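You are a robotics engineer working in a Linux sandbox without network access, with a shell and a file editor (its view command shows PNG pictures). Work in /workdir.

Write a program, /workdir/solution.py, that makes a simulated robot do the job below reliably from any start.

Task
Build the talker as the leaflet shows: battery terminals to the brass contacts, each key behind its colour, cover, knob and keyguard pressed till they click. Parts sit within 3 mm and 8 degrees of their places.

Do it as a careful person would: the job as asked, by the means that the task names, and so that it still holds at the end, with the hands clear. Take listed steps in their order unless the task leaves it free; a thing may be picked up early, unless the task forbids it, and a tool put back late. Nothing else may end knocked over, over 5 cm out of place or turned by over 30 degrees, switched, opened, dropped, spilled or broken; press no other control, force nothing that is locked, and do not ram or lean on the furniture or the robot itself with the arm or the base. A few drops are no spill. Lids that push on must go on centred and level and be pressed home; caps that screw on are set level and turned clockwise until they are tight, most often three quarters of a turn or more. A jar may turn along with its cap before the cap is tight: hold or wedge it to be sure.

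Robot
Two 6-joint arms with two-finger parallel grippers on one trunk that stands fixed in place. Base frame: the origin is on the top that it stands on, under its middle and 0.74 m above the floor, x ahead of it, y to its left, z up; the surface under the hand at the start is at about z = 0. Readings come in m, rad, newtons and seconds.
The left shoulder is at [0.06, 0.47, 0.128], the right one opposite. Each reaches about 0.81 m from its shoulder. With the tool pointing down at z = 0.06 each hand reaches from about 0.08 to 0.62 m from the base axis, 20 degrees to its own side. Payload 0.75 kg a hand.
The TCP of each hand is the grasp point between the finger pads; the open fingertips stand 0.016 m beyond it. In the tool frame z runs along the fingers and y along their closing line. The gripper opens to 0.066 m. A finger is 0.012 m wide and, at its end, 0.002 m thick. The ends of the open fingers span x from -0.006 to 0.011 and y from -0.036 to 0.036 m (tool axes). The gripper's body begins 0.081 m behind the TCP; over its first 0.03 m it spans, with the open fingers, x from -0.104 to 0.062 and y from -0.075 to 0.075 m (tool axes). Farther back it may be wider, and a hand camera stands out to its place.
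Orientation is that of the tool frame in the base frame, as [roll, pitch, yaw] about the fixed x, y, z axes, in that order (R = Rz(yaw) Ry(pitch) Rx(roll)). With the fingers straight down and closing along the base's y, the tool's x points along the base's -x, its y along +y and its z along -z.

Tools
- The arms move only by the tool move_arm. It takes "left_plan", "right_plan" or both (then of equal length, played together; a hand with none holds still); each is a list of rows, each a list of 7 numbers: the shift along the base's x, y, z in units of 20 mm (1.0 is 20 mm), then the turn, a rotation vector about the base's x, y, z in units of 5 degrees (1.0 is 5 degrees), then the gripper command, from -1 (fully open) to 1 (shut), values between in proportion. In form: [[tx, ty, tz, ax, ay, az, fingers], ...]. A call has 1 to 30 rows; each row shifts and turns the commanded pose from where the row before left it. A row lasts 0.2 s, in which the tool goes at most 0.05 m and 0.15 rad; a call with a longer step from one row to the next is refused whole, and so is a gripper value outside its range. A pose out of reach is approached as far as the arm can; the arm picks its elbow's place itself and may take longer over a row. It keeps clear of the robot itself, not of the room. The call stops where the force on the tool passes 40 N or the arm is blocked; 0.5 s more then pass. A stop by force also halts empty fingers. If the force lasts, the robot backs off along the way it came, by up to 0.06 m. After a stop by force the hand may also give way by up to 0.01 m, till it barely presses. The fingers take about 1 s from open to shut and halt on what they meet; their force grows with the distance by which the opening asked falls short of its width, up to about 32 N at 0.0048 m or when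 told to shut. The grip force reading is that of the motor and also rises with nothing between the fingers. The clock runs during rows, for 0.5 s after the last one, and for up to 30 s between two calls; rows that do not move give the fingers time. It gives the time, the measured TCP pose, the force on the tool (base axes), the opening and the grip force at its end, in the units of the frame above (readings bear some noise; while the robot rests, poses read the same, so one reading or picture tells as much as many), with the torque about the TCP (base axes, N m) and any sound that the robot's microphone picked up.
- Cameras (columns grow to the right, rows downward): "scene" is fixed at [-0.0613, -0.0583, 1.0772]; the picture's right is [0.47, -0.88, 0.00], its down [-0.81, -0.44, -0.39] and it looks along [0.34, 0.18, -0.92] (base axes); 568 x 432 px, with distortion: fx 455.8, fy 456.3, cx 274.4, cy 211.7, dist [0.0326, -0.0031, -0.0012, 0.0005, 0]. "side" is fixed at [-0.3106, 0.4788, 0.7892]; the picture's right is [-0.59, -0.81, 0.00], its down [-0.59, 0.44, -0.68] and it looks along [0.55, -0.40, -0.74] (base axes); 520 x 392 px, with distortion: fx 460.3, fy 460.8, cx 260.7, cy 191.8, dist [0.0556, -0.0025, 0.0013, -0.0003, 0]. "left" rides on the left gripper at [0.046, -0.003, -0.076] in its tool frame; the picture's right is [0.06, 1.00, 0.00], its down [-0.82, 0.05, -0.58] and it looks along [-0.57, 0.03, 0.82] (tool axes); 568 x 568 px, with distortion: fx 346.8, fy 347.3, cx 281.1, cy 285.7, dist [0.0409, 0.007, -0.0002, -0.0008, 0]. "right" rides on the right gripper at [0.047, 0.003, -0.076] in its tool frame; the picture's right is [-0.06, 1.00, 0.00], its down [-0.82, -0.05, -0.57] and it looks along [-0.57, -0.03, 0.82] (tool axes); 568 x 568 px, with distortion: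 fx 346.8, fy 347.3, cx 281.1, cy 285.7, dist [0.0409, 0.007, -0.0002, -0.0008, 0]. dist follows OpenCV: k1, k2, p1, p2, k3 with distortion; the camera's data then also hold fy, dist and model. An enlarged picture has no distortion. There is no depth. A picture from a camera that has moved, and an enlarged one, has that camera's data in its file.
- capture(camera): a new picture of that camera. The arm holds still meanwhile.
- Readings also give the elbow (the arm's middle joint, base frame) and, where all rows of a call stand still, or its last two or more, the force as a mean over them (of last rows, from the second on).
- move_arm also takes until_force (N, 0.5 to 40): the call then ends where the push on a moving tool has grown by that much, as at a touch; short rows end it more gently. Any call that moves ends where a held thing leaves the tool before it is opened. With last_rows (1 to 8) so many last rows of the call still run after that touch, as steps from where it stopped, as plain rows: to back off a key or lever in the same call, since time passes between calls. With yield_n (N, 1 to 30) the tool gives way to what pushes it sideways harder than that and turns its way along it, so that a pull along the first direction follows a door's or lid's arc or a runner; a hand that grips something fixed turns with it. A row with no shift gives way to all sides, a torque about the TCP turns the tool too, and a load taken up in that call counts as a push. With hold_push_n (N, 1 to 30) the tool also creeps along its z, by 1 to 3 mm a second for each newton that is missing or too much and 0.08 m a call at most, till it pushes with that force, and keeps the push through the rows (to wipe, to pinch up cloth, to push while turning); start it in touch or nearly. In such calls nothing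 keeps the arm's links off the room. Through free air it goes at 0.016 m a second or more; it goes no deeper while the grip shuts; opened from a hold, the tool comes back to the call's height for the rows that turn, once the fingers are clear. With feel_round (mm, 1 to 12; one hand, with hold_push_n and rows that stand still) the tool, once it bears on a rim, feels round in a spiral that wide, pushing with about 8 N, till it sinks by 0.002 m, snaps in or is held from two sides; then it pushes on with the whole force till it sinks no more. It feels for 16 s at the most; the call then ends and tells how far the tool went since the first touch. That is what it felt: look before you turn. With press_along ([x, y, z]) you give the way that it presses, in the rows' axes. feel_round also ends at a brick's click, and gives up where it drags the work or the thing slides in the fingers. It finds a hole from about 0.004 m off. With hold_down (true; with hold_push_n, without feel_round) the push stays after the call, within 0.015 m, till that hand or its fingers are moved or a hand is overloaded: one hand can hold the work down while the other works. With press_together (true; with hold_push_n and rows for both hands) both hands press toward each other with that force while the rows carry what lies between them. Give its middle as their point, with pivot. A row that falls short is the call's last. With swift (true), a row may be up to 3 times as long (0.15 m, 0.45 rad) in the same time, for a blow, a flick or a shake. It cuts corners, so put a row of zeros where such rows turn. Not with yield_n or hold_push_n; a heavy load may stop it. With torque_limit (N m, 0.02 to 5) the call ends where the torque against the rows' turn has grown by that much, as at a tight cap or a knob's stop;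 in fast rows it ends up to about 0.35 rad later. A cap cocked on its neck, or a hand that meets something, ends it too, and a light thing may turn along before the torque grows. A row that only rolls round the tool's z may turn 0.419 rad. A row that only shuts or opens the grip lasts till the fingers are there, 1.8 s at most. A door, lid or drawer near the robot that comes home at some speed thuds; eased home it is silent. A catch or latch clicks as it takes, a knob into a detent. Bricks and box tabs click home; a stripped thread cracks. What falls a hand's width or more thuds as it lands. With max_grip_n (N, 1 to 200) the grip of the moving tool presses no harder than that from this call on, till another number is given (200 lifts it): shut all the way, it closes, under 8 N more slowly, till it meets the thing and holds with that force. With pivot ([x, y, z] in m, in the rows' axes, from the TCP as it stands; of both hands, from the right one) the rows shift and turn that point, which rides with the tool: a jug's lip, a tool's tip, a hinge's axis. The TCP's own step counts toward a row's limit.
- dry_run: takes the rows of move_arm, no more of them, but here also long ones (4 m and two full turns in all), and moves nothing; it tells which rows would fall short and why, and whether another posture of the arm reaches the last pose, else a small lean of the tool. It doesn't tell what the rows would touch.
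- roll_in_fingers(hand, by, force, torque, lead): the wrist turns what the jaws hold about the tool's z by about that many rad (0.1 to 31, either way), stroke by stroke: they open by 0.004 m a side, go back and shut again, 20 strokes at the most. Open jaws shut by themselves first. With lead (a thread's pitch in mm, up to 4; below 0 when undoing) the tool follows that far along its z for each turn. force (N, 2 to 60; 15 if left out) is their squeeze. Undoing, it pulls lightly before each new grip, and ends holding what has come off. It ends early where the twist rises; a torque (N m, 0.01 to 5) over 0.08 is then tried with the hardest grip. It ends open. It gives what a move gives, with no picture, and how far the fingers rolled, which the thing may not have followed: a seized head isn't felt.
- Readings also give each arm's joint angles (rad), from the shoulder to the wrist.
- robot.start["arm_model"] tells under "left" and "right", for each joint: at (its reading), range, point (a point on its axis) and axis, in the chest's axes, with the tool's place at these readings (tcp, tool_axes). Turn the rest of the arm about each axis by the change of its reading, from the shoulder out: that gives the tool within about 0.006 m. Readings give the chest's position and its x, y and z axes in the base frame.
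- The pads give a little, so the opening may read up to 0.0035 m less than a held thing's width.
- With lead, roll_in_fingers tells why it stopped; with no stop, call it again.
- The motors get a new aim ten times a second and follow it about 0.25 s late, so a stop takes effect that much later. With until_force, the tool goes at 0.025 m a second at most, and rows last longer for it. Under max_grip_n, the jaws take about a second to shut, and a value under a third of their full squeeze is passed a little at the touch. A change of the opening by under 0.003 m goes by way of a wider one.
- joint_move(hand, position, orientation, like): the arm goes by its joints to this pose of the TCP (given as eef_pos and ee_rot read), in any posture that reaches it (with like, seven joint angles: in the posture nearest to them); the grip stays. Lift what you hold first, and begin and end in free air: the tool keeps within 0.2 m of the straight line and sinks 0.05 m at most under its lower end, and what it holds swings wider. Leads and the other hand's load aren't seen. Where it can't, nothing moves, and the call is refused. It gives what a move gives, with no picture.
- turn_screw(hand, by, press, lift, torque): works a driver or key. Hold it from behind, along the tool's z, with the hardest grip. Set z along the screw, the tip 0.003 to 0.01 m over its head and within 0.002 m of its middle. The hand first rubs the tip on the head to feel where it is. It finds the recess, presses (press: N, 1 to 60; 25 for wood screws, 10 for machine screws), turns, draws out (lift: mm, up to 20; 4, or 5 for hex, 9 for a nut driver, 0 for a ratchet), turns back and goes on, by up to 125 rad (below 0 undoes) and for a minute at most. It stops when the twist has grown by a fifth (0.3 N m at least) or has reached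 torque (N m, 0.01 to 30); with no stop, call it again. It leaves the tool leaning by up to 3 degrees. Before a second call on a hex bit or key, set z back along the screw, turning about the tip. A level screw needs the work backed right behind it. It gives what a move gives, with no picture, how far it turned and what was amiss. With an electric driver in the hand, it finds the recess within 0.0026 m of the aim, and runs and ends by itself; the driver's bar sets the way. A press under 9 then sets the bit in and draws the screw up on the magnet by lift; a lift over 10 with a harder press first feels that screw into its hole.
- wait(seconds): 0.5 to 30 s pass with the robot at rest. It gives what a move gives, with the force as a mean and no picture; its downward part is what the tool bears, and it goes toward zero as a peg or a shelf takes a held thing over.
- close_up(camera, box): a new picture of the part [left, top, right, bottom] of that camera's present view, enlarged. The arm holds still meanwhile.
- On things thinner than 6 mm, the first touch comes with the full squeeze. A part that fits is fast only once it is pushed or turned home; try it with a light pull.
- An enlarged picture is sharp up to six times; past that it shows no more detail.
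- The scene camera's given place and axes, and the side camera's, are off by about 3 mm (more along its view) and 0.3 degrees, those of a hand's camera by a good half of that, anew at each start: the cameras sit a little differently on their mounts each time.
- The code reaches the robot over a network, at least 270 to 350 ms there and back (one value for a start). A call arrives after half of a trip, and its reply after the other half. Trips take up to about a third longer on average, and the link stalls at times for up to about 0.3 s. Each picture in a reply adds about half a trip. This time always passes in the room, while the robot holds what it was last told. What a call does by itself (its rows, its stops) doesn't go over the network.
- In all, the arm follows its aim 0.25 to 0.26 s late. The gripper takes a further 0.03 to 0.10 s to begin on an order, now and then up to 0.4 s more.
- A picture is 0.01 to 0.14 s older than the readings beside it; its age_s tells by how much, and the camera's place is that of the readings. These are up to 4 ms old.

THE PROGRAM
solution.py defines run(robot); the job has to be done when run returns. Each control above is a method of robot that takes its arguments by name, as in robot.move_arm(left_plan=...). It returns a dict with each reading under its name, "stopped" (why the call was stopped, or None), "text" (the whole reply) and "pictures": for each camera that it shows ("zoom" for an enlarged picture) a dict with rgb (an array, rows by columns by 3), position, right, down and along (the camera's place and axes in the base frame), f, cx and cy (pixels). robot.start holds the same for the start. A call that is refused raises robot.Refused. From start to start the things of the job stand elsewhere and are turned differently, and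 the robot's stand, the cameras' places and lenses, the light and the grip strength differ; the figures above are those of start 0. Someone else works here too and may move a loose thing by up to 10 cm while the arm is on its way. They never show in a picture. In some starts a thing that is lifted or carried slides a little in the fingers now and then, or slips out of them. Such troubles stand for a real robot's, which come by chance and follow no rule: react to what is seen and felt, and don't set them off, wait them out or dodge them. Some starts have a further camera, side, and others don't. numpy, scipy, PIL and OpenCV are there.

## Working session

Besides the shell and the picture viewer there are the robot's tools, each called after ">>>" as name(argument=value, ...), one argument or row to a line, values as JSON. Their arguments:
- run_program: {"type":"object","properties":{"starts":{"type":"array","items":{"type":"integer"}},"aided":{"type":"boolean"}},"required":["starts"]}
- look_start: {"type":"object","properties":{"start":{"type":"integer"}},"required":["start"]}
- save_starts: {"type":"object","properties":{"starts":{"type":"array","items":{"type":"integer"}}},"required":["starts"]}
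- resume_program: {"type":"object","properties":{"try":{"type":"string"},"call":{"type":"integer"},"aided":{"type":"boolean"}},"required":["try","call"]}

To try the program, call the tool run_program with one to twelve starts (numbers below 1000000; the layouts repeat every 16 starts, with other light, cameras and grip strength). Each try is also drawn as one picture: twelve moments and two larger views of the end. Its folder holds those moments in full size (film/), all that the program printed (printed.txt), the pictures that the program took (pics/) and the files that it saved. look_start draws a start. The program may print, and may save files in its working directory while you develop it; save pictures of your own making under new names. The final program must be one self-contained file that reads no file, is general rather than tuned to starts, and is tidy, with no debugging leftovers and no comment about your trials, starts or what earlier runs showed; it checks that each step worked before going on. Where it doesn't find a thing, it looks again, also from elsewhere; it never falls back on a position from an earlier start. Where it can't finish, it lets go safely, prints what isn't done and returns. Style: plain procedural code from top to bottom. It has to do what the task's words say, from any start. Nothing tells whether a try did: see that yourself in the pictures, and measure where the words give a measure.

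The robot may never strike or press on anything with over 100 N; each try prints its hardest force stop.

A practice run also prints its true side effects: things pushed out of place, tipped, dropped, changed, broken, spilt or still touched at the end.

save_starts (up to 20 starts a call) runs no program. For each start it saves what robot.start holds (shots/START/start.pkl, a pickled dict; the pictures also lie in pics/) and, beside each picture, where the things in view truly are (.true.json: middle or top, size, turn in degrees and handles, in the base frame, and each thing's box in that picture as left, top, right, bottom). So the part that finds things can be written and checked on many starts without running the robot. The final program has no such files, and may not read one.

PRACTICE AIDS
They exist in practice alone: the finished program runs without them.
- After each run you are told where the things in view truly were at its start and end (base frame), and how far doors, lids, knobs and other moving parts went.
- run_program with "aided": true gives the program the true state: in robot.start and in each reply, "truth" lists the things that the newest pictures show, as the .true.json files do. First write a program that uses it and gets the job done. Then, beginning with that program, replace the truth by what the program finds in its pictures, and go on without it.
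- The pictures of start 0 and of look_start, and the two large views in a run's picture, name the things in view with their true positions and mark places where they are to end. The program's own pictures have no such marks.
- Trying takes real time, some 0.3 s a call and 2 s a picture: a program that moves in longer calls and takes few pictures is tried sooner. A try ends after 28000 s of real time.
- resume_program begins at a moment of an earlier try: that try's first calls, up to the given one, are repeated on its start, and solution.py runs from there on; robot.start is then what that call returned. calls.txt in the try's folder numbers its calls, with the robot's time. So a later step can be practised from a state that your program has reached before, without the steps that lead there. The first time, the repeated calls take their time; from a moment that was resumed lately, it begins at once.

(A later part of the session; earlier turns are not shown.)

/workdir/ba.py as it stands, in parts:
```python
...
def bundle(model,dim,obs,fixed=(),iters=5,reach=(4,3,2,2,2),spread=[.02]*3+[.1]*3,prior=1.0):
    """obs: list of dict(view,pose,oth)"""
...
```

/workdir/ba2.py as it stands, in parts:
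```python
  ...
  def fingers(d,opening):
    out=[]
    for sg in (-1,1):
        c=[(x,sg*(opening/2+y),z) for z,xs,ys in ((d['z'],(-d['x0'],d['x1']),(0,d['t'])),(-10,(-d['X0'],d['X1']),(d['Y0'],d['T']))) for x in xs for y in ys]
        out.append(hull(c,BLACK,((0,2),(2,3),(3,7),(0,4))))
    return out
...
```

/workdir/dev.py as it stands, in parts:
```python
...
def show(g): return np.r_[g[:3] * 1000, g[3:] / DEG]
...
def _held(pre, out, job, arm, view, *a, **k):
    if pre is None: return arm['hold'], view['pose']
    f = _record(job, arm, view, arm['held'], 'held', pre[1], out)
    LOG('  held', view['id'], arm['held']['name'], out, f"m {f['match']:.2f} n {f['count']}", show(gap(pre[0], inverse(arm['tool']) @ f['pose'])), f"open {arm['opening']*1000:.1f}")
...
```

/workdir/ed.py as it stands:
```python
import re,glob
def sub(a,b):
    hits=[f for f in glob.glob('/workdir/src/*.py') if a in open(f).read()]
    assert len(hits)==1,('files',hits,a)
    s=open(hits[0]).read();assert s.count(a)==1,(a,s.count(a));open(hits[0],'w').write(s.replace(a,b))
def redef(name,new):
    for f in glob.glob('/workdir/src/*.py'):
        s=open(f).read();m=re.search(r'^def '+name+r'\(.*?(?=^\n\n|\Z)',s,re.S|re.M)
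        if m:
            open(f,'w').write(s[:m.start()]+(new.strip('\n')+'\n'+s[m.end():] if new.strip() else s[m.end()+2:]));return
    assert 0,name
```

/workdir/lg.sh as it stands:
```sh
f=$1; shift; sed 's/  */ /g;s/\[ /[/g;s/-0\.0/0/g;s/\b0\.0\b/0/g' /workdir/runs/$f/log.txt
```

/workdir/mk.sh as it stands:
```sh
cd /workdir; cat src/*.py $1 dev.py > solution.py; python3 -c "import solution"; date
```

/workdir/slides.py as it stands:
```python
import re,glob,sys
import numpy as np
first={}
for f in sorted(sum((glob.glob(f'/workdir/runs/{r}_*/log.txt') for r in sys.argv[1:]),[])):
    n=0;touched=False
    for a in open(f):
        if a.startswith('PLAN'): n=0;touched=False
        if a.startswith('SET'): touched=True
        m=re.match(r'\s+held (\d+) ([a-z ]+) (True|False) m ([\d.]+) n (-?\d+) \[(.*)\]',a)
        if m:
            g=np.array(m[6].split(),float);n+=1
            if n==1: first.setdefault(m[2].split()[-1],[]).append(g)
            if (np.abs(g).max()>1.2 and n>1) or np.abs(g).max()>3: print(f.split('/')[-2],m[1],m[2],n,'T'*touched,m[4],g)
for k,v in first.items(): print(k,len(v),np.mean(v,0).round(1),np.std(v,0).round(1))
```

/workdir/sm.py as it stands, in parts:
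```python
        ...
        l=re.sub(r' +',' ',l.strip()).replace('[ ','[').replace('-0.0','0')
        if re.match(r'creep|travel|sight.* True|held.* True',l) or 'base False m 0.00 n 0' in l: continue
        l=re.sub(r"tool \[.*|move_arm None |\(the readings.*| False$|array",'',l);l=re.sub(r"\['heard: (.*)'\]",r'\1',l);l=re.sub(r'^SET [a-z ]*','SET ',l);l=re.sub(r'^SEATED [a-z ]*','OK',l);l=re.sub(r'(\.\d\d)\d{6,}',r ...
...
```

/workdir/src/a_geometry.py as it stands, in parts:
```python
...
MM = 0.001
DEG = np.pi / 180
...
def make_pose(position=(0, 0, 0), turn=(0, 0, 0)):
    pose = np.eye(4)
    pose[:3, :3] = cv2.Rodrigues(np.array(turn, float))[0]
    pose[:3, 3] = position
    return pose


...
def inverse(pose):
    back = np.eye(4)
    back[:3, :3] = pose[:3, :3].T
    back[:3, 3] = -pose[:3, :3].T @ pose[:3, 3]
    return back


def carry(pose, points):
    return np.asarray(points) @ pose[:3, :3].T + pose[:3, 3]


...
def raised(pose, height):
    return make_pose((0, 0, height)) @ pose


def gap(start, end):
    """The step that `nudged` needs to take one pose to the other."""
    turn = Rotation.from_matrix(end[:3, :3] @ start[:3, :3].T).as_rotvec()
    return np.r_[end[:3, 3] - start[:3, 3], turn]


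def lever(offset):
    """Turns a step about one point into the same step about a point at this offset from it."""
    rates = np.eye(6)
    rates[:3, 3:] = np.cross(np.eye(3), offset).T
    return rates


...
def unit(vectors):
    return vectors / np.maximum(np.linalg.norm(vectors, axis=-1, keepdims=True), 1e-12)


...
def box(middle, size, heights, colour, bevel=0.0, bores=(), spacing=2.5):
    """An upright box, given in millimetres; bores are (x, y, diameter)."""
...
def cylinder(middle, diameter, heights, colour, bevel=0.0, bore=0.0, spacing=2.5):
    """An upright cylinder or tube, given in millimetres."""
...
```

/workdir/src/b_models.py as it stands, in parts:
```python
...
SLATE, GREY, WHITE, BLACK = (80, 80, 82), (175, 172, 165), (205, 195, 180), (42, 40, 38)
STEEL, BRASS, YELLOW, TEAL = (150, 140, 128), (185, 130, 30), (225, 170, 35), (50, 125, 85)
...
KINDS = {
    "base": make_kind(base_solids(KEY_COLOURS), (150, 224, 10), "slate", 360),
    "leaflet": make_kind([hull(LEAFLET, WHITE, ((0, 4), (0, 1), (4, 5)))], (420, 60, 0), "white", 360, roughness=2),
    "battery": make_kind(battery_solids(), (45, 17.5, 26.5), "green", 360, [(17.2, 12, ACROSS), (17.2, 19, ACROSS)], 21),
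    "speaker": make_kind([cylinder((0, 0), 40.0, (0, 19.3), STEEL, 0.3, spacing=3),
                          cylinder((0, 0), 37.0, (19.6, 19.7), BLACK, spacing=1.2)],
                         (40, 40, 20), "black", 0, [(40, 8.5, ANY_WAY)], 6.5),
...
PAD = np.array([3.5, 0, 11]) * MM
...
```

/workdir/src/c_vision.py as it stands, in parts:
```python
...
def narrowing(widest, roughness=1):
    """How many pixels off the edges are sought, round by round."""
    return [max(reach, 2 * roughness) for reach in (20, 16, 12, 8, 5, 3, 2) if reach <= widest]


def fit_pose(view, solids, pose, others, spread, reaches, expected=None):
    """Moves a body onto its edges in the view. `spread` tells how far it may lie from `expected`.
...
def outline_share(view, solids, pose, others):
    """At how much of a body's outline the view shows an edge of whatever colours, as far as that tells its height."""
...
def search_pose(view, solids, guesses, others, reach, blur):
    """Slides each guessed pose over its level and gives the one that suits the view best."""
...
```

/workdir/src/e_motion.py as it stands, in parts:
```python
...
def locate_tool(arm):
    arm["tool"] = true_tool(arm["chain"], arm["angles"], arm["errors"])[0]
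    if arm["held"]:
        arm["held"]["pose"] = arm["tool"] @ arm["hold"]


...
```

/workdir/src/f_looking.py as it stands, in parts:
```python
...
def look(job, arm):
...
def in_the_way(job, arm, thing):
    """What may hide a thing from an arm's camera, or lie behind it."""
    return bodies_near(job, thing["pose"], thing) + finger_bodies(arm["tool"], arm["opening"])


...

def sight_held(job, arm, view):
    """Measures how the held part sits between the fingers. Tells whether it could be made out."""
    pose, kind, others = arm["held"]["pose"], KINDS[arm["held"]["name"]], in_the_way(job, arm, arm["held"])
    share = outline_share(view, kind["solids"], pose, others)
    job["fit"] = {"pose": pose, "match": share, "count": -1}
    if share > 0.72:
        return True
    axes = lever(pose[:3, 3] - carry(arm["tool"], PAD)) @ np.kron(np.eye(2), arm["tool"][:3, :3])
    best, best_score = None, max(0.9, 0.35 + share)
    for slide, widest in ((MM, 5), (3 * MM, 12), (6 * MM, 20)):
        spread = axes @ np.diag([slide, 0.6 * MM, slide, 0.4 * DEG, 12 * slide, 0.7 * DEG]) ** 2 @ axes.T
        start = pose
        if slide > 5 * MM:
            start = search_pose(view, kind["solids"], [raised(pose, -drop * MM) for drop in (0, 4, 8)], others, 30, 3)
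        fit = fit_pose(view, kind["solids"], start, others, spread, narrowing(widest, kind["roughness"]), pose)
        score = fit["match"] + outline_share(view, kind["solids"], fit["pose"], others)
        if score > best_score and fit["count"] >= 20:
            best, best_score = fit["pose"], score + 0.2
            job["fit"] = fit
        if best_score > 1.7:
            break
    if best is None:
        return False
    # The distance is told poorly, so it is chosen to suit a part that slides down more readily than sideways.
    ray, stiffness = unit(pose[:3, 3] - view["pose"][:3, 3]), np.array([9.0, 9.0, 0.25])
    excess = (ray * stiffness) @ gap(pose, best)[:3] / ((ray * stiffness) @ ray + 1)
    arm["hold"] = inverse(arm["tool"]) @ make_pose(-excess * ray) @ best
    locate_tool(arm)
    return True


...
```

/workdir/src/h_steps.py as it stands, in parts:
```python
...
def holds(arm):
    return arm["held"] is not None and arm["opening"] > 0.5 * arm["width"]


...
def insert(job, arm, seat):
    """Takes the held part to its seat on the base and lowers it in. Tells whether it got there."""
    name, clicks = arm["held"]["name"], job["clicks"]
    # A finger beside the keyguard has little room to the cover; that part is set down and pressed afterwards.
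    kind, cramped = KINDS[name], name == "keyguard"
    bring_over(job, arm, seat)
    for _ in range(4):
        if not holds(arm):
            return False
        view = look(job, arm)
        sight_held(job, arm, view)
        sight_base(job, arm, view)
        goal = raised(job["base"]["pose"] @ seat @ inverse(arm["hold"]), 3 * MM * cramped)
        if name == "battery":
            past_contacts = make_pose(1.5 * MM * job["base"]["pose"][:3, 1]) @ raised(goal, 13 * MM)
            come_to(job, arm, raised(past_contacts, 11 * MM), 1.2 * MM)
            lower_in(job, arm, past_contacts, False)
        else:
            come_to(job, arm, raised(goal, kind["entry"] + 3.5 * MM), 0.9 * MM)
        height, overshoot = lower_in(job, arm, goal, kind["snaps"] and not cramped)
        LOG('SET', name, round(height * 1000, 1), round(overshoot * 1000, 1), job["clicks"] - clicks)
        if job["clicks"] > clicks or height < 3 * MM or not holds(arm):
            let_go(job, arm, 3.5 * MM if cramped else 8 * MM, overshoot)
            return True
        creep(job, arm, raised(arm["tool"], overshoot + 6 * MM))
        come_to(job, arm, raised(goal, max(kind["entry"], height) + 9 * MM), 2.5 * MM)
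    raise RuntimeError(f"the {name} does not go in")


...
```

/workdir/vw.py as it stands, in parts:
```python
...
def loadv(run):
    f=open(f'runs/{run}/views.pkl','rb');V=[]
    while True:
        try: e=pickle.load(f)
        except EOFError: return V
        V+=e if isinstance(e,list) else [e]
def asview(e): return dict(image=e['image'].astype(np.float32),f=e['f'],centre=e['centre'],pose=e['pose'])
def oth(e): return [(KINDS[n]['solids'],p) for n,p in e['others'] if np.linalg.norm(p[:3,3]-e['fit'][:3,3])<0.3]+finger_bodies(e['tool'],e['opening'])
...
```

View /workdir/pics/m.png

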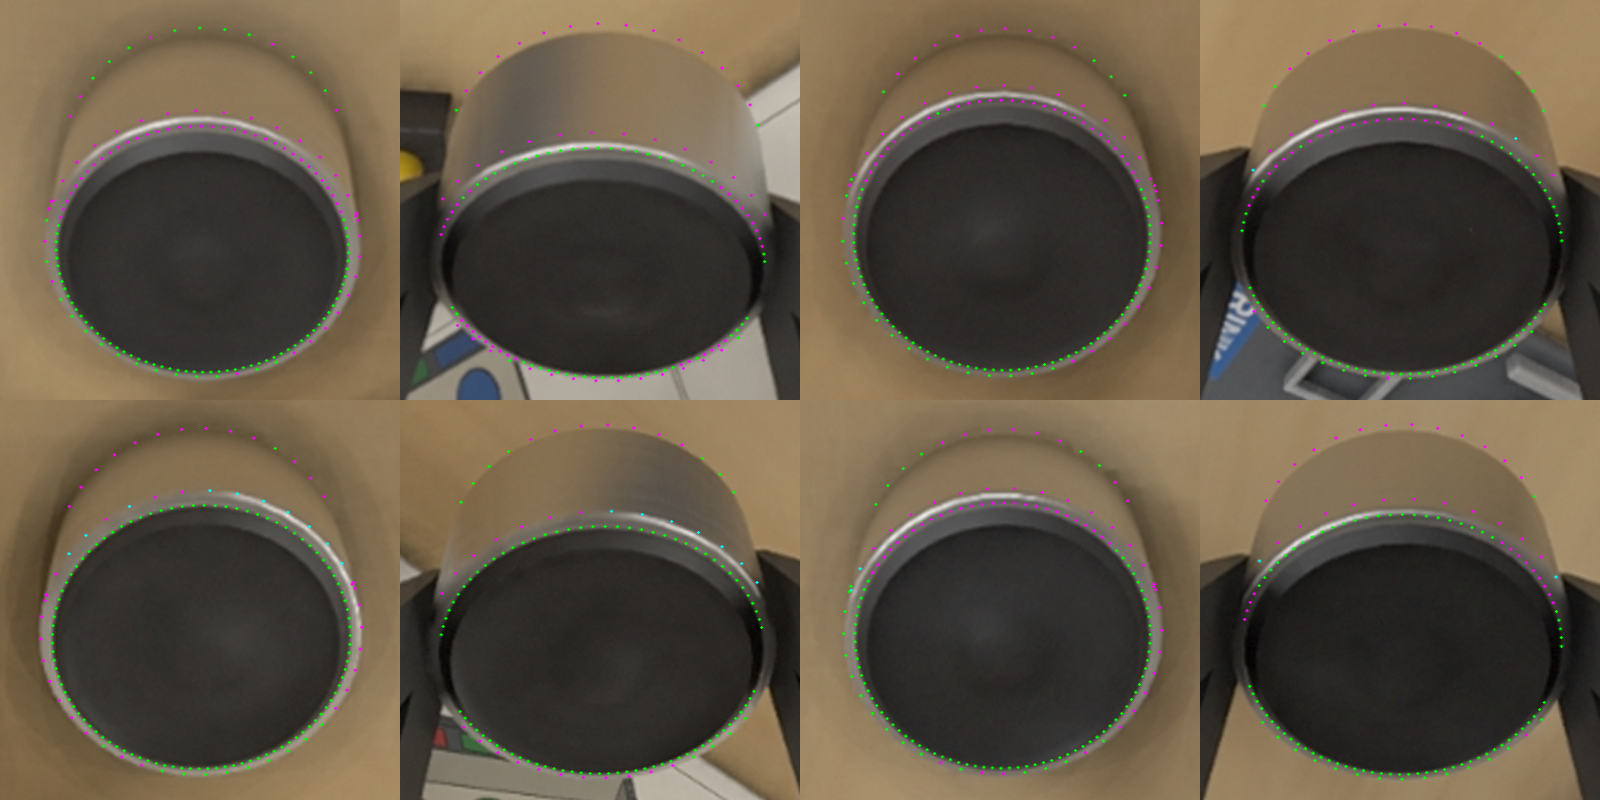

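```bash
cd /workdir && cat > ba6.py <<'E'
from vw import *
from ba import bundle
name=sys.argv[1];O=[]
for run in sorted(glob.glob('runs/01[89]_*')+glob.glob('runs/020_*')):
    if run.endswith('202'): continue
    for e in loadv(run[5:]):
        if e['name']==name and e['ok']:
            if e['mode']=='rest': O.append(dict(view=asview(e),pose=e['fit'],anchor=e['thing'],oth=oth(e),spread=[.005,.005,.0005,.003,.003,.1]))
            else: O.append(dict(view=asview(e),pose=e['fit'],anchor=e['thing'],oth=oth(e),spread=[.003,.003,.002,.015,.015,.01]))
O=O[::int(sys.argv[2])]
print(name,len(O))
def spk(d): return [cylinder((0,0),d['d'],(0,d['h']),STEEL,d['b'],spacing=2),cylinder((0,0),d['i'],(d['l'],d['t']),BLACK,d['c'],spacing=1.2)]
def sw(d): return [box((0,0),(d['w'],d['w']),(0,d['h']),BLACK,d['b'],spacing=1.2),cylinder((0,0),d['s'],(d['l'],d['t']),YELLOW,d['c'],spacing=.8)]
M={'speaker':(spk,dict(d=40,h=18,b=1,i=36,l=18.1,t=20,c=.2)),'switch':(sw,dict(w=21.8,h=16,b=.85,s=9.1,l=16,t=25.4,c=.85))}
bundle(*M[name],O,iters=8,reach=(5,4,3,3,2))
E
timeout 550 python3 ba6.py speaker 2
```

```text
speaker 57
0 0.946 0.539 1.09
7 0.792 0.235 0.05
d=40.35, h=19.43, b=1.34, i=37.13, l=18.89, t=18.85, c=-0.39
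weak: ['h', 'b', 'i', 'l', 't', 'c']
```

```bash
cd /workdir && python3 - <<'E'
s=open('ba6.py').read()
s=s.replace("cylinder((0,0),d['i'],(d['l'],d['t']),BLACK,d['c'],spacing=1.2)]","cylinder((0,0),d['i'],(d['h'],d['h']+.1),BLACK,spacing=1.2),cylinder((0,0),d['j'],(d['t']-.1,d['t']),BLACK,spacing=1.2)]").replace("dict(d=40,h=18,b=1,i=36,l=18.1,t=20,c=.2)","dict(d=40,h=18.5,b=1,i=37,j=34,t=20)")
open('ba6.py','w').write(s)
E
timeout 550 python3 ba6.py speaker 2;  timeout 500 python3 ba6.py switch 5
```

```text
speaker 57
0 0.958 0.526 3.24
7 0.886 0.236 0.0
d=40.31, h=18.55, b=0.65, i=37.22, j=37.22, t=18.65
weak: []
switch 72
0 0.944 0.298 0.78
7 0.917 0.189 0.01
w=21.89, h=16.16, b=1.11, s=9.05, l=17.14, t=24.04, c=-0.78
weak: []
```

```bash
cd /workdir && cat > t17.py <<'E'
from vw import *
def spk(d,h,b,i,t): return [cylinder((0,0),d,(0,h),STEEL,b,spacing=2),cylinder((0,0),i,(t-.1,t),BLACK,spacing=1.2)]
MS={'old':KINDS['speaker']['solids'],'a':spk(40.3,18.55,.65,37.2,18.65),'b':spk(40.2,19,1.2,37.2,19.1),'c':spk(40,19,1,37,19.1),'d':spk(40.2,19.5,1.5,37.1,19.6),'e':spk(40,18.5,.8,37,18.6)}
E=[e for run in sorted(glob.glob('runs/019_*')+glob.glob('runs/020_*')) if not run.endswith('202') for e in loadv(run[5:]) if e['name']=='speaker' and e['ok']]
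for k,M in MS.items():
    out=[]
    for e in E:
        v=asview(e);held=e['mode']=='held'
        f=fit_pose(v,M,e['thing'],oth(e),[.005,.005,.005,.1,.1,.1],(8,5,3,2,2))
        g=gap(e['thing'],f['pose']);R=e['tool'][:3,:3];x=unit(R[:,0]*(1,1,0));y=R[:,1]
        out.append([held+2*(not held and e['thing'][2,3]>.005),f['match'],g[:3]@x*1000,g[2]*1000,g[3:]@y/DEG,outline_share(v,M,f['pose'],oth(e))])
    out=np.array(out)
    print(k,*[str(out[out[:,0]==m,1:].mean(0))+str(out[out[:,0]==m,2:5].std(0)) for m in (0,1,2)])
E
python3 t17.py
```

```text
old [ 0.88 -0.18  0.09 -1.23  0.86][0.51 0.74 1.25] [ 0.87 -0.58 -0.55 -0.42  0.84][0.76 1.03 0.98] [ 0.95 -0.18 -0.27  0.05  0.91][0.27 0.32 0.4 ]
a [ 0.85 -0.22  0.72 -0.78  0.83][0.49 0.82 1.17] [ 0.88 -0.47  0.38 -0.    0.84][0.46 0.79 0.77] [ 0.96 -0.9  -0.03 -0.13  0.82][0.26 0.28 0.36]
b [ 0.85 -0.22  0.29 -0.8   0.79][0.5  0.84 1.15] [ 0.86 -0.37  0.06  0.08  0.79][0.43 0.78 0.76] [ 0.93 -0.64 -0.24 -0.01  0.93][0.31 0.37 0.43]
c [ 0.85  0.04  0.9  -0.89  0.79][0.5  0.79 1.16] [ 0.88 -0.22  0.35 -0.07  0.82][0.47 0.88 0.74] [ 0.96 -0.15  0.46 -0.11  0.9 ][0.3  0.34 0.47]
d [ 0.86 -0.16  0.05 -0.96  0.79][0.49 0.8  1.13] [ 0.85 -0.49 -0.45 -0.22  0.8 ][0.49 0.86 0.77] [ 0.89 -0.32 -0.36  0.03  0.95][0.31 0.37 0.43]
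e [ 0.85  0.11  1.45 -0.78  0.81][0.52 0.82 1.18] [ 0.88 -0.05  0.98  0.1   0.82][0.39 0.82 0.76] [ 0.96 -0.21  0.91 -0.15  0.83][0.29 0.32 0.44]
```

```bash
cd /workdir && grep -l "SET switch 8.7" runs/01[89]*/log.txt; bash lg.sh 020_start202 | awk '/^PLAN/{p=/switch 1.17 right/} p' | cut -c1-120 | sed -n '8,36p'; echo; bash lg.sh 020_start505 | awk '/^PLAN/{p=/keyguard/} p' | cut -c1-120 | sed -n '10,42p'
```

```text
runs/018_start7/log.txt
 creep 278 dz -20.8 z 24.9 miss [0.5 1.3 2.2 0.6 0.1 0] F [0.9 2.8 5.2]
 creep 279 dz -1.0 z 23.2 miss [0.9 1.1 0.7 0.5 -0.1 -0.1] F [-0.8 -0.4 2.8]
 creep 280 dz -0.7 z 21.3 miss [-0.3 0.2 1.2 -0.1 -0.2 0] F [0.2 2.1 3.2]
 creep 282 dz 88.0 z 101.1 miss [0.4 1.2 8.0 0.8 -0.3 0.1] F [-0.7 -1.0 -7.1]
 creep 283 dz 8.0 z 108.9 miss [-0.5 -1.4 0.2 0.3 0 0.1] F [-0.7 -0.7 -7.0]
 held 284 switch True m 0.96 n 91 [-1.4 -0.1 -0.1 0 -0.6 0.1] open 20.9
 travel 285 right [295.1 -42.2 107.2] miss [-0.8 -0.8 -6.4 -0.5 0.9 -0.2] q [1.1 0.5 1.3 -0.1 1.4 -0.5] t 591
 held 286 switch True m 0.73 n -1 [0 0 0 0 0 0] open 20.9
 sight 286 base True m 0.89 n 352 tool [-0.5 0.6 0 0.1 0 0.1] thing [0 0 0 0] rest [0 -0.1 0.1 0 0 0]
 creep 287 dz -58.4 z 59.6 miss [-0.4 -2.9 -4.6 -0.6 0.5 0.2] F [1.9 2.9 5.1]
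 creep 288 dz -11.6 z 45.6 miss [-0.3 0.8 2.4 0.1 -0.2 0.3] F [0.2 2.3 4.2]
 held 289 switch True m 0.85 n -1 [0 0 0 0 0 0] open 20.9
 sight 289 base True m 0.93 n 348 tool [-0.3 0.1 0.1 -0.1 -0.1 0.1] thing [0 0 0 0] rest [0.1 0 0 0.1 0 0]
 creep 290 dz -4.5 z 38.6 miss [0.8 0.6 2.2 0.5 -0.3 0.1] F [-0.1 0.2 3.9]
 creep 291 dz -0.3 z 37.1 miss [0.2 -0.9 1.1 -0.1 0 0.1] F [4.0 10.3 -0.5]
 creep 292 dz 1.1 z 35.5 miss [0.2 0.5 2.8 -0.1 -0.1 0] F [7.3 14.8 -2.2]
 creep 293 dz 2.8 z 36.8 miss [1.2 1.6 1.5 0.4 -0.3 0] F [-2.1 -3.3 -5.0]
 creep 294 dz 1.5 z 37.6 miss [0.5 0.9 0.6 0.2 -0.1 -0.3] F [-0.2 1.6 -3.4]
 creep 295 dz 0.6 z 39.3 miss [-0.3 -0.8 -1.0 -0.3 0.1 0] F [4.3 7.1 -2.9]
 creep 296 dz -9.0 z 35.3 miss [-0.5 -1.0 -5.1 -0.4 0.3 0.1] F [3.7 5.8 13.1]
SET switch 6.1 4.1 0
 creep 297 dz 10.1 z 38.1 miss [0.5 0 7.3 0.4 -0.2 -0.1] F [-0.8 -2.4 -6.9]
 creep 298 dz 5.6 z 42.6 miss [-0.6 -0.1 1.1 -0.1 0.1 -0.2] F [3.1 6.1 -5.7]
 held 299 switch True m 0.74 n -1 [0 0 0 0 0 0] open 20.9
 sight 299 base True m 0.92 n 345 tool [0.1 0 0.1 0 0 0] thing [0 0 0 0] rest [-0.1 0.1 -0.1 0 0 0]
 creep 300 dz -1.8 z 43.2 miss [-0.7 0.3 -2.4 -0.1 0.1 -0.1] F [2.3 3.7 2.0]
 creep 301 dz -2.4 z 43.1 miss [0.6 -1.0 -2.3 -0.3 0.3 -0.2] F [1.0 0.9 4.1]
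 creep 302 dz -2.3 z 42.8 miss [0.6 -0.9 -2.0 -0.2 0.1 -0.2] F [0.5 -0.1 2.7]
 creep 303 dz -2.0 z 39.8 miss [-0.6 1.2 0.9 0.1 -0.3 0.4] F [-3.4 -4.1 1.2]

 travel 311 right [291.1 -23.8 126.1] miss [-2.4 1.1 8.8 0.6 0.2 0.3] q [1.1 0.5 1.2 0 1.5 -0.5] t 715
 held 312 keyguard True m 0.89 n -1 [0 0 0 0 0 0] open 57.4
 sight 312 base True m 1.00 n 88 tool [-0.3 0 0.1 0 0 0] thing [0 0 0 0] rest [0 0 0 0 0 0]
 creep 313 dz -1.0 z 115.3 miss [-1.6 -0.2 1.0 0.4 0 0.1] F [7.8 16.5 0.5]
 creep 314 dz -35.9 z 83.6 miss [1.2 0.5 -4.2 -0.6 0.1 -0.1] F [1.0 2.3 4.5]
 creep 315 dz -8.5 z 75.4 miss [-0.1 -1.0 -0.3 -0.4 0.2 -0.2] F [-3.2 -5.4 1.3]
 held 316 keyguard True m 0.91 n -1 [0 0 0 0 0 0] open 57.4
 sight 316 base True m 1.00 n 47 tool [0.2 0 0 0 0 0] thing [0 0 0 0] rest [-0.1 0 0.1 0 0 0]
 creep 317 dz -3.7 z 72.3 miss [-1.7 -0.5 -0.7 0 0.1 0] F [0.5 2.2 2.7]
 creep 318 dz -1.0 z 70.5 miss [-1.1 0.7 0.8 0 -0.1 0.1] F [6.4 12.5 0.9]
 creep 319 dz -1.0 z 69.7 miss [-0.9 -0.2 -0.2 -0.3 -0.1 0.1] F [1.9 3.3 3.5]
 creep 320 dz -0.7 z 67.4 miss [0 0.5 1.6 0.1 -0.2 0.1] F [-1.1 -3.3 0.6]
 creep 321 dz 1.6 z 67.5 miss [1.4 0.2 1.6 0.3 -0.1 0] F [1.3 4.7 -4.0]
 creep 322 dz 1.6 z 68.1 miss [1.4 0.4 1.0 0.4 -0.1 -0.1] F [-0.5 -3.3 -6.6]
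 creep 323 dz -9.0 z 63.5 miss [-2.1 0.6 -4.4 -0.3 0.2 0.1] F [2.8 3.9 6.3]
 creep 324 dz -4.0 z 61.8 miss [-3.3 0.1 -2.3 -0.6 0.6 0] F [4.3 3.9 8.6]
 creep 325 dz -4.0 z 60.9 miss [-4.0 0.3 -3.1 -0.3 0.6 0.1] F [0.8 -8.8 6.8]
 creep 326 dz -4.0 z 60.1 miss [-4.2 0.5 -3.2 -0.4 0.6 -0.1] F [5.9 -0.6 12.2]
SET keyguard 9.0 9.0 0
 creep 327 dz 15.0 z 65.8 miss [5.2 1.9 9.2 0.9 -1.1 0.1] F [3.4 -1.8 -3.2]
 creep 328 dz 8.7 z 71.4 miss [7.1 -1.0 3.1 0.5 -0.6 -0.6] F [-1.0 -5.8 -6.9]
 creep 329 dz 3.1 z 73.0 miss [3.1 -1.7 1.6 0.3 -0.2 -0.3] F [-1.0 -1.0 -4.2]
 creep 330 dz 1.6 z 74.0 miss [1.1 -2.0 0.6 -0.4 0 0.1] F [5.5 14.0 -1.2]
 held 331 keyguard True m 0.75 n -1 [0 0 0 0 0 0] open 57.4
 sight 331 base True m 1.00 n 30 tool [0.1 0 0 0 0 0] thing [0 0 0 0] rest [-0.1 0 0.1 0 0 0]
 creep 332 dz -2.7 z 72.6 miss [-1.4 0.5 -1.0 0 0 0.4] F [0.6 0 1.3]
 creep 333 dz -1.0 z 72.3 miss [-1.1 0.4 -0.7 -0.1 -0.1 0.2] F [-1.2 -2.2 1.9]
 creep 334 dz -1.0 z 70.8 miss [-1.5 -0.4 0.5 -0.4 0.1 0] F [2.9 4.0 3.6]
 creep 335 dz -1.0 z 70.5 miss [0.6 -0.2 -0.7 -0.1 0.1 0] F [-2.7 -6.5 -1.2]
 creep 336 dz -9.0 z 65.1 miss [-0.7 0 -3.6 -0.1 0.5 -0.1] F [2.7 3.6 6.9]
 creep 337 dz -4.0 z 64.5 miss [-1.5 0 -3.4 -0.2 0.2 0.1] F [1.3 0.9 9.6]
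 creep 338 dz -4.0 z 63.7 miss [-2.1 -0.2 -3.2 -0.3 0.4 0.2] F [-1.1 -9.1 11.8]
SET keyguard 12.6 7.2 0
```

```bash
cd /workdir && for d in runs/01[89]_* runs/020_*; do echo $(basename $d) $(bash lg.sh $(basename $d) | grep -E "SEATED.*(key|cover)|SET keyg|PLAN keyg" | sed -E 's/SEATED [a-z ]*\[([^ ]*) ([^ ]*) .*/(\1 \2)/;s/SET keyguard ([^ ]*).*/\1/;s/PLAN keyguard [^ ]* (.)[a-z]* ([^ ]*).*/\1\2/'); done; bash lg.sh 018_start7 | awk '/^PLAN/{p=0} /SET switch 8.7/{p=1} p' | grep -v creep | cut -c1-110 | head -12
```

```text
018_start11 (0 -0.1) (-0.3 0.1) (-0.4 -0.1) (0 0.5) r0 -1.0 (-0.5 -0.3)
018_start13 (0.1 0) (0.1 0.7) (0.8 2.5) (-0.3 0.5) r0 -1.2 (-0.5 -0.1)
018_start3 (-0.1 0.2) (0.5 0.7) (0 0.3) (-0.1 0.2) r10 -1.2 (0.1 0)
018_start4 (0.1 -0.1) (0.6 0.9) (1.0 -0.1) (0.8 0.4) r0 -1.9 (-0.4 -0.9)
018_start6 (-0.1 0.1) (-0.4 0.1) (-0.3 0.7) (-0.1 0.1) r10 9.9 11.6 -0.2 (0 -0.1)
018_start7 (0 0.1) (0 0.3) (-0.2 0.1) (0.8 -0.2) r10 -0.3 (0 -0.2)
019_start10 (0 -0.1) (-0.3 0.2) (0 0) (0 -0.1) r10 -1.1 (0 -0.2)
019_start12 (0.2 0.1) (-0.1 0.1) (0.1 1.0) (0 0.8) r10 -2.3 (-0.1 0)
019_start15 (0.1 0.1) (0.4 0) (0.1 0) (0.7 0.1) r10 0.2 (0.2 0)
019_start17 (0 -0.1) (0.4 -0.1) (-0.2 2.0) (-0.3 0.5) r0 -0.4 (0.2 -0.1)
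019_start18 (0.1 -0.3) (-0.2 0.7) (0.3 3.0) (-0.6 0.5) (0 1.0) r0 0.8 (-0.1 -0.3)
019_start8 (0 0) (-0.4 0.2) (-0.3 0.3) (0.5 0.8) r10 r10 -0.2 (0.4 -0.1)
019_start9 (0.1 -0.2) (0.3 0.8) (0.5 0.8) (-0.2 0) r0 9.1 6.0 -1.8 (-0.3 -0.1)
020_start101 (0 0) (0.1 0.4) (-0.6 0.7) (0 0.7) r0 -1.0 (0.6 -0.1)
020_start202 (0.1 0) (0.4 0.4) (0.2 -0.2) (-0.3 0.7) r10 -0.6 (0.1 -0.1)
020_start303 (0 0) (-0.2 -0.1) (-0.2 0.2) (-0.3 0.5) r10 r10 -0.5 (-0.1 0.3)
020_start404 (0.1 -0.3) (0.9 0.7) (0.7 2.4) (-0.4 0.3) (-0.4 0.3) r0 -2.2 (-0.1 -0.1)
020_start505 (0 -0.2) (0.3 0.1) (0 0.8) (-0.4 0.5) r0 9.0 12.6 0.2 (-0.3 -0.1)
020_start606 (0.1 -0.1) (0.5 0.7) (-0.2 0) (-0.3 -0.2) r0 -1.4 (0 -0.1)
020_start707 (0 0) (0.4 0.9) (0.6 1.0) (0.4 0.8) r10 -1.9 (0.5 -0.1)
SET switch 8.7 7.6 0
 held 218 switch True m 0.58 n 38 [3.6 0.9 -5.1 -0.1 2.2 -0.2] open 7.9
 sight 218 base True m 0.87 n 156 tool [0 0.1 0.1 0 0 0] thing [0 0 0 0] rest [0.1 -0.1 -0.1 0 0 0]
SET switch 12.6 7.8 0
 held 226 switch False m 0.46 n 32 [2.7 -0.9 -4.1 0 2.0 0] open 7.9
 sight 226 base True m 0.83 n 172 tool [-0.1 0 0.1 0 0 0] thing [0 0 0 0] rest [0.1 0 -0.1 0 0 0]
 !! 228 move_arm stopped in row 4 (left hand): the force on the tool passed its limit at 45 N (the readings ar
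SET switch 13.1 0 0
 held 230 switch False m 0.50 n 38 [7.5 -0.1 -1.8 0 6.5 0.4] open 7.9
 sight 230 base True m 0.85 n 175 tool [0 0.1 -0.1 0 0 0] thing [0 0 0 0] rest [0.1 -0.1 0.1 0 0 0]
SET switch 12.9 8.0 0
 held 238 switch True m 0.58 n 53 [4.9 0.8 1.4 0 3.1 0.2] open 7.9
```

```bash
cd /workdir && bash lg.sh 020_start303 | awk '/^PLAN keyguard/{c++} c==1' | cut -c1-150 | tail -12; grep -n -E "^31[3-7]" runs/020_start303/calls.txt | cut -c1-160; python3 slides.py 020 | cut -c1-140 | head -20
```

```text
PLAN keyguard 0.57 right 10 58.0 False
 travel 309 right [397.3 -265.6 104.4] miss [1.0 1.2 1.0 -1.0 -2.2 0.2] q [0.5 0.2 1.7 0.2 1.2 -1.4] t 669
 sight 310 keyguard True m 0.98 n 267 tool [0 0 -0.2 0 0 0] thing [0.9 0.4 0 0] rest [0 -0.2 0.5 0 0.1 0]
 creep 311 dz -37.2 z 69.3 miss [-0.5 -0.5 -2.8 0 0.1 -0.2] F [3.3 0.7 4.7]
 creep 312 dz -7.3 z 63.0 miss [-0.1 0 -1.0 0.1 0.2 -0.3] F [3.1 1.6 5.1]
 sight 313 keyguard True m 0.99 n 250 tool [0 0 -0.1 0 0 0] thing [0.2 -0.1 0 0] rest [0 -0.1 0.2 0 0.1 0]
 creep 314 dz -22.4 z 39.1 miss [0.3 -1.0 1.2 -0.3 0.2 0] F [1.8 2.1 5.0]
 !! 316 move_arm stopped in row 11 (right hand): the held thing left the tool; the commanded pose is now the measured one []
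 creep 316 dz 88.0 z 125.5 miss [-0.8 -0.1 0.6 0.3 -0.2 0.5] F [-2.9 -1.1 -1.2]
REFIND 316 keyguard [396.8 -255.4 87.4]
 travel 317 right [333.2 -299.9 235.1] miss [-0.6 -2.1 6.9 1.7 -1.4 -0.4] q [0.6 -0.1 1.7 -0.1 1.5 0] t 685
FOUND 318 [array([386.0, -262.2])]
313:313 698.1 s capture
314:314 700.6 s move_arm
315:315 702.7 s move_arm
316:316 705.9 s move_arm
317:317 711.2 s move_arm
020_start101 176 switch 2  0.87 [0.9 0.1 0.5 0.1 2.5 0.1]
020_start101 310 keyguard 2  0.93 [-0.4  0.   1.5 -0.2  0.  -0. ]
020_start202 95 speaker 4 T 0.82 [ -1.9  -0.1   0.7  -0.1 -11.6  -0. ]
020_start202 162 speaker 5 T 0.72 [-0.6 -0.   1.5  0.2  1.1 -0.1]
020_start202 253 knob 2  0.98 [0.2 0.1 1.8 0.  0.  0. ]
020_start202 507 keyguard 2  0.94 [-0.4 -0.1  1.7 -0.   0.1 -0. ]
020_start303 332 keyguard 2  0.90 [ 0.5  0.3  3.9 -0.1 -0.2  0. ]
020_start404 310 red key 2  0.92 [ 1.   0.1 -1.9 -0.1  0.2 -0. ]
020_start505 341 keyguard 5 T 0.96 [ 0.6 -0.   0.2 -0.   2.6 -0.2]
020_start606 96 speaker 2  0.81 [-0.4  0.1  1.7 -0.1  0.7  0. ]
battery 7 [ 0.1  0.  -0.4  0.   0.   0. ] [0.5 0.  0.5 0.1 0.1 0.1]
speaker 9 [-0.6  0.   0.1 -0.  -0.9  0. ] [0.6 0.1 0.6 0.1 0.9 0.1]
cover 7 [0. 0. 0. 0. 0. 0.] [0. 0. 0. 0. 0. 0.]
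knob 7 [-0.3  0.2  1.   0.   0.   0. ] [0.3 0.2 0.3 0.  0.1 0. ]
switch 22 [-0.1 -0.  -0.1  0.  -0.1 -0.1] [0.4 0.  0.3 0.  0.2 0.2]
key 21 [-0.3 -0.1 -0.2  0.  -0.  -0. ] [0.6 0.1 0.3 0.1 0.1 0. ]
keyguard 7 [-0.2  0.   0.1 -0.1 -0.   0. ] [0.9 0.1 0.3 0.1 0.1 0. ]
```

```bash
cd /workdir && bash lg.sh 020_start202 | awk '/^PLAN/{p=/switch 1.17 right/} p' | grep -E "held|SET" | cut -c1-90; ids=$(bash lg.sh 020_start202 | awk '/^PLAN/{p=/switch 1.17 right/} p' | grep held | awk '{print $2"c"}' | tail -4); python3 vw.py 020_start202 4 380 $ids
```

```text
 held 284 switch True m 0.96 n 91 [-1.4 -0.1 -0.1 0 -0.6 0.1] open 20.9
 held 286 switch True m 0.73 n -1 [0 0 0 0 0 0] open 20.9
 held 289 switch True m 0.85 n -1 [0 0 0 0 0 0] open 20.9
SET switch 6.1 4.1 0
 held 299 switch True m 0.74 n -1 [0 0 0 0 0 0] open 20.9
SET switch 3.9 6.8 0
 held 311 switch True m 0.79 n -1 [0 0 0 0 0 0] open 20.9
SET switch 4.1 10.0 0
 held 320 switch True m 0.78 n -1 [0 0 0 0 0 0] open 20.9
SET switch 4.0 4.9 0
```

View /workdir/pics/m.png

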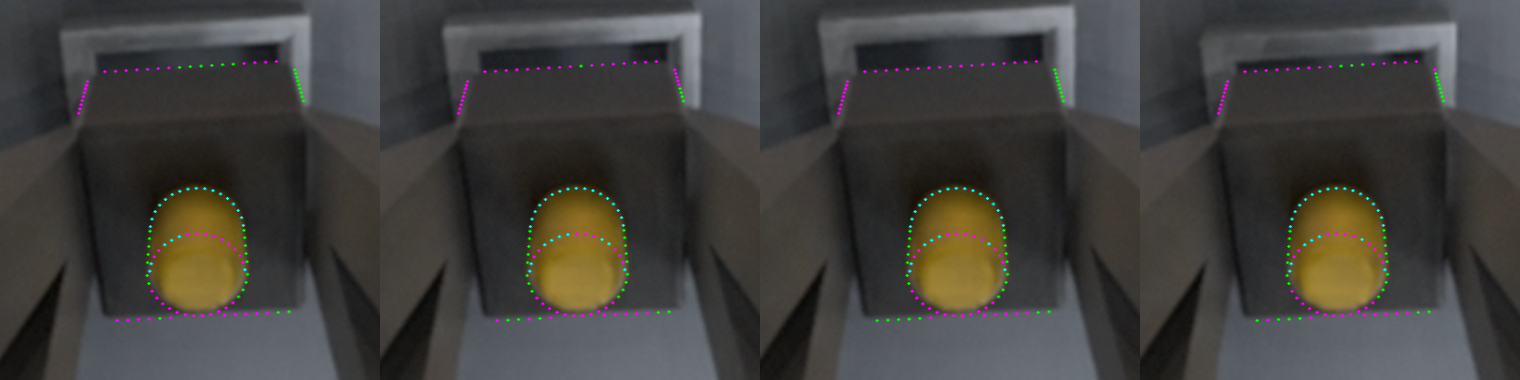

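```bash
cd /workdir && bash lg.sh 020_start202 | awk '/^PLAN/{p=/switch 1.17 right/} p' | grep -B4 -A1 -E "SET switch (3.9|4)" | cut -c1-100; bash lg.sh 020_start202 | grep -E "^SET|^PLAN" | tail -18 | cut -c1-40 | tr '\n' '|'
```

```text
 creep 304 dz -1.0 z 37.5 miss [-0.5 2.1 1.3 0.1 -0.3 0.2] F [-0.5 -2.6 1.9]
 creep 305 dz 0.7 z 37.3 miss [0.3 1.5 0.9 0.3 0 -0.2] F [-5.4 -13.0 0.8]
 creep 306 dz -9.0 z 33.2 miss [-0.1 -0.2 -4.9 0 0.2 -0.2] F [1.5 1.4 13.0]
 creep 307 dz -4.0 z 33.2 miss [-0.1 -0.2 -3.9 -0.1 0.1 -0.2] F [0.7 0.5 17.7]
SET switch 3.9 6.8 0
 creep 308 dz 12.8 z 36.0 miss [0.5 0.9 10.0 0.4 -0.3 0.3] F [-1.0 -2.3 -5.5]
--
 creep 314 dz -9.0 z 35.4 miss [-0.8 0.3 -4.1 -0.6 0.4 -0.1] F [0.8 3.6 4.9]
 creep 315 dz -4.0 z 33.5 miss [0.2 0.2 -2.1 -0.3 0.3 -0.1] F [-3.6 -8.5 2.2]
 creep 316 dz -4.0 z 33.4 miss [0.2 0.1 -3.9 -0.3 0.2 -0.1] F [-5.3 -10.0 7.2]
 creep 317 dz -4.0 z 33.4 miss [0.1 0 -3.9 0.3 0 0] F [-8.2 -14.7 11.9]
SET switch 4.1 10.0 0
 creep 318 dz 16.0 z 37.1 miss [-0.4 1.3 12.3 0.7 -0.4 0.3] F [-0.5 -1.8 -5.1]
--
 creep 322 dz -2.2 z 42.1 miss [0.4 -0.9 -1.3 -0.2 -0.1 -0.1] F [1.7 1.0 1.8]
 creep 323 dz -1.3 z 41.0 miss [-0.4 0.4 -0.2 0.2 0.1 -0.1] F [-1.1 -2.7 1.5]
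 creep 324 dz -9.0 z 33.4 miss [-0.1 0 -1.4 0.1 0.2 0.1] F [3.5 3.9 6.1]
 creep 325 dz -5.6 z 33.2 miss [-0.1 0 -5.5 -0.1 -0.1 0] F [0.5 2.0 16.2]
SET switch 4.0 4.9 0
 creep 326 dz 10.9 z 35.1 miss [0 0 9.0 0.1 0 0.1] F [4.3 7.7 -4.9]
SET switch 6.1 4.1 0|SET switch 3.9 6.8 0|SET switch 4.1 10.0 0|SET switch 4.0 4.9 0|PLAN switch 1.19 right 0 22.0 False|SET switch 2.1 9.7 0|PLAN switch 3.47 left 10 9.0000000000000|SET switch -0.4 3.8 0|PLAN switch 1.13 left 0 22.0 False|SET switch 0.9 0 0|PLAN blue key 2.59 right 20 39.6 False|SET blue key 0.9 3.2 0|PLAN green key 1.59 right 10 39.6 False|SET green key 0.2 2.6 0|PLAN red key 0.03 right 0 39.6 False|SET red key 0.8 3.0 0|PLAN keyguard 0.48 right 10 58.0 False|SET keyguard -0.6 0 0|
```

```bash
cd /workdir && cp -r src src_020 && python3 - <<'E'
from ed import *
sub('''cylinder((0, 0), 40.0, (0, 19.3), STEEL, 0.3, spacing=3),
                          cylinder((0, 0), 37.0, (19.6, 19.7), BLACK, spacing=1.2)]''','''cylinder((0, 0), 40.1, (0, 19), STEEL, 1.0, spacing=2.5),
                          cylinder((0, 0), 37.1, (19, 19.1), BLACK, spacing=1.2)]''')
sub('''def sight_held(job, arm, view):
    """Measures how the held part sits between the fingers. Tells whether it could be made out."""''','''def sight_held(job, arm, view, bumped=False):
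    """Measures how the held part sits between the fingers, if it has shifted or may have."""''')
sub('''    if share > 0.72:
        return True
    axes''','''    if share > (0.9 if bumped else 0.72):
        return
    axes''')
sub('''    if best is None:
        return False
    # The distance''','''    if best is None:
        return
    # The distance''')
sub('''make_pose(-excess * ray) @ best
    locate_tool(arm)
    return True''','''make_pose(-excess * ray) @ best
    locate_tool(arm)''')
sub('''    for _ in range(4):
        if not holds(arm):
            return False
        view = look(job, arm)
        sight_held(job, arm, view)
''','''    for attempt, deep_enough in enumerate((3 * MM, 4 * MM, 4.5 * MM, 5 * MM)):
        if not holds(arm):
            return False
        view = look(job, arm)
        sight_held(job, arm, view, bumped=attempt > 0)
''')
sub('''or height < 3 * MM or not holds(arm):''','''or height < deep_enough or not holds(arm):''')
E
sed -i "s/held.\* True/held/" sm.py
cat t16.py; bash lg.sh 019_start12 | grep -E "held.*battery|SET batt" | cut -c1-100
```

```text
from vw import *
import collections
D=collections.defaultdict(list)
for run in sys.argv[1:]:
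  for run in glob.glob('runs/'+run):
    prev=None
    for e in loadv(run[5:]):
        if e['mode']=='rest' and e['name']!='base': prev=None
        if e['mode']=='held':
            if prev is not None:
                S=[outline_share(asview(e),KINDS[e['name']]['solids'],raised(e['tool']@prev,d*MM),oth(e)) for d in (0,2,4,7)]
                D[e['name'].split()[-1]].append(S)
                if S[0]<0.6: print(run[5:],e['id'],e['name'],np.round(S,2))
            else: prev=inverse(e['tool'])@e['thing']
for k,v in D.items(): v=np.array(v);print(k,np.percentile(v[:,0],[10,50]),'slid',np.percentile(v[:,1:],90,axis=0))
 held 44 battery True m 1.00 n 73 [-0.6 0.1 -0.1 0.2 -0.1 -0.1] open 16.5
 held 46 battery True m 0.58 n 32 [6.5 0.3 -3.9 0 0.2 0.1] open 16.5
 held 49 battery True m 0.85 n 63 [-3.5 -0.7 0.3 0.1 0.9 -0.2] open 16.5
SET battery 3.6 7.1 0
 held 59 battery True m 0.64 n 36 [4.3 -0.5 -2.9 0.1 1.2 -0.3] open 16.5
SET battery 0.5 1.0 0
```

```bash
cd /workdir && python3 - <<'E'
from ed import *
redef('sight_held','''
def sight_held(job, arm, view, bumped=False):
    """Measures how the held part sits between the fingers, unless it is plainly where it was."""
    pose, kind, others = arm["held"]["pose"], KINDS[arm["held"]["name"]], in_the_way(job, arm, arm["held"])
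    share = outline_share(view, kind["solids"], pose, others)
    job["fit"] = {"pose": pose, "match": share, "count": -1}
    if share > (0.9 if bumped else 0.72):
        return
    axes = lever(pose[:3, 3] - carry(arm["tool"], PAD)) @ np.kron(np.eye(2), arm["tool"][:3, :3])
    ray, stiffness = unit(pose[:3, 3] - view["pose"][:3, 3]), np.array([9.0, 9.0, 0.25])
    best, best_score = pose, max(0.85, 0.3 + share)
    for slide, widest in ((MM, 5), (3 * MM, 12), (6 * MM, 20)):
        spread = axes @ np.diag([slide, 0.6 * MM, slide, 0.4 * DEG, 12 * slide, 0.7 * DEG]) ** 2 @ axes.T
        start = pose
        if slide > 5 * MM:
            start = search_pose(view, kind["solids"], [raised(pose, -drop * MM) for drop in (0, 4, 8)], others, 30, 3)
        fit = fit_pose(view, kind["solids"], start, others, spread, narrowing(widest, kind["roughness"]), pose)
        # The distance is told poorly, so it is chosen to suit a part that slides down more readily than sideways.
        excess = (ray * stiffness) @ gap(pose, fit["pose"])[:3] / ((ray * stiffness) @ ray + 1)
        slid = make_pose(-excess * ray) @ fit["pose"]
        score = fit["match"] + outline_share(view, kind["solids"], fit["pose"], others)
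        score -= np.linalg.norm(gap(pose, slid)[:2]) / (10 * MM)
        if score > best_score and fit["count"] >= 20:
            best, best_score = slid, score + 0.15
            job["fit"] = {**fit, "pose": slid}
        if best_score > 1.6:
            break
    arm["hold"] = inverse(arm["tool"]) @ best
    locate_tool(arm)
''')
E
cat > t18.py <<'E'
from vw import *
import lib
lib.locate_tool=lambda arm:None
for spec in sys.argv[1:]:
    run,name=spec.split(':');prev=None;k=0
    for e in loadv(run):
        if e['mode']=='rest' and e['name']!='base': prev=None;k=0
        if e['mode']=='held' and e['name']==name:
            old=inverse(e['tool'])@e['thing'];k+=1
            if prev is None: prev=old;continue
            th={'name':name,'pose':e['tool']@prev};job={'things':[{'name':n,'pose':p} for n,p in e['others']]+[th],'robot bodies':[]}
            arm={'held':th,'hold':prev,'tool':e['tool'],'opening':e['opening']}
            sight_held(job,arm,asview(e),k>3)
            print(run,e['id'],k,round(job['fit']['match'],2),show(gap(prev,arm['hold'])).round(1));prev=arm['hold']
E
python3 t18.py 019_start12:battery 020_start202:speaker 020_start505:keyguard; sed -i "s/f = _record(job, arm, view, arm\['held'\], 'held', pre\[1\], out)/out = True; f = _record(job, arm, view, arm['held'], 'held', pre[1], out)/" dev.py; bash mk.sh
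```

```text
019_start12 46 2 0.5 [-0.5  0.  -1.7  0.1  0.  -0.1]
019_start12 49 3 0.82 [ 0.3 -0.2  5.7  0.1  1.2  0.2]
019_start12 59 4 0.91 [0. 0. 0. 0. 0. 0.]
020_start202 84 2 0.82 [0. 0. 0. 0. 0. 0.]
020_start202 87 3 0.76 [0. 0. 0. 0. 0. 0.]
020_start202 95 4 0.84 [ -0.9  -0.1  -2.   -0.1 -10.9  -0. ]
020_start202 102 5 0.8 [-0.  -0.1 -0.  -0.  -5.2 -0. ]
020_start202 110 6 0.8 [-0.1 -0.3 -0.  -0.1 -0.  -0.1]
020_start202 139 2 0.81 [0. 0. 0. 0. 0. 0.]
020_start202 142 3 0.78 [0. 0. 0. 0. 0. 0.]
020_start202 151 4 0.7 [-0.4  0.1 -1.1 -0.  -0.4  0. ]
020_start202 162 5 0.68 [-0.1 -0.1  0.3  0.1  1.  -0. ]
020_start202 169 6 0.69 [-0.   0.1  0.2  0.1  0.4 -0. ]
020_start202 202 2 0.85 [-0.  -0.  -0.2 -0.2 -1.2  0.1]
020_start202 205 3 0.81 [0. 0. 0. 0. 0. 0.]
020_start505 312 2 0.89 [0. 0. 0. 0. 0. 0.]
020_start505 316 3 0.91 [0. 0. 0. 0. 0. 0.]
020_start505 331 4 0.98 [-0.3  0.1 -0.6 -0.2 -0.3 -0.1]
020_start505 341 5 0.96 [ 0.5 -0.1  1.9  0.1  3.  -0.1]
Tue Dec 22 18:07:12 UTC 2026
```

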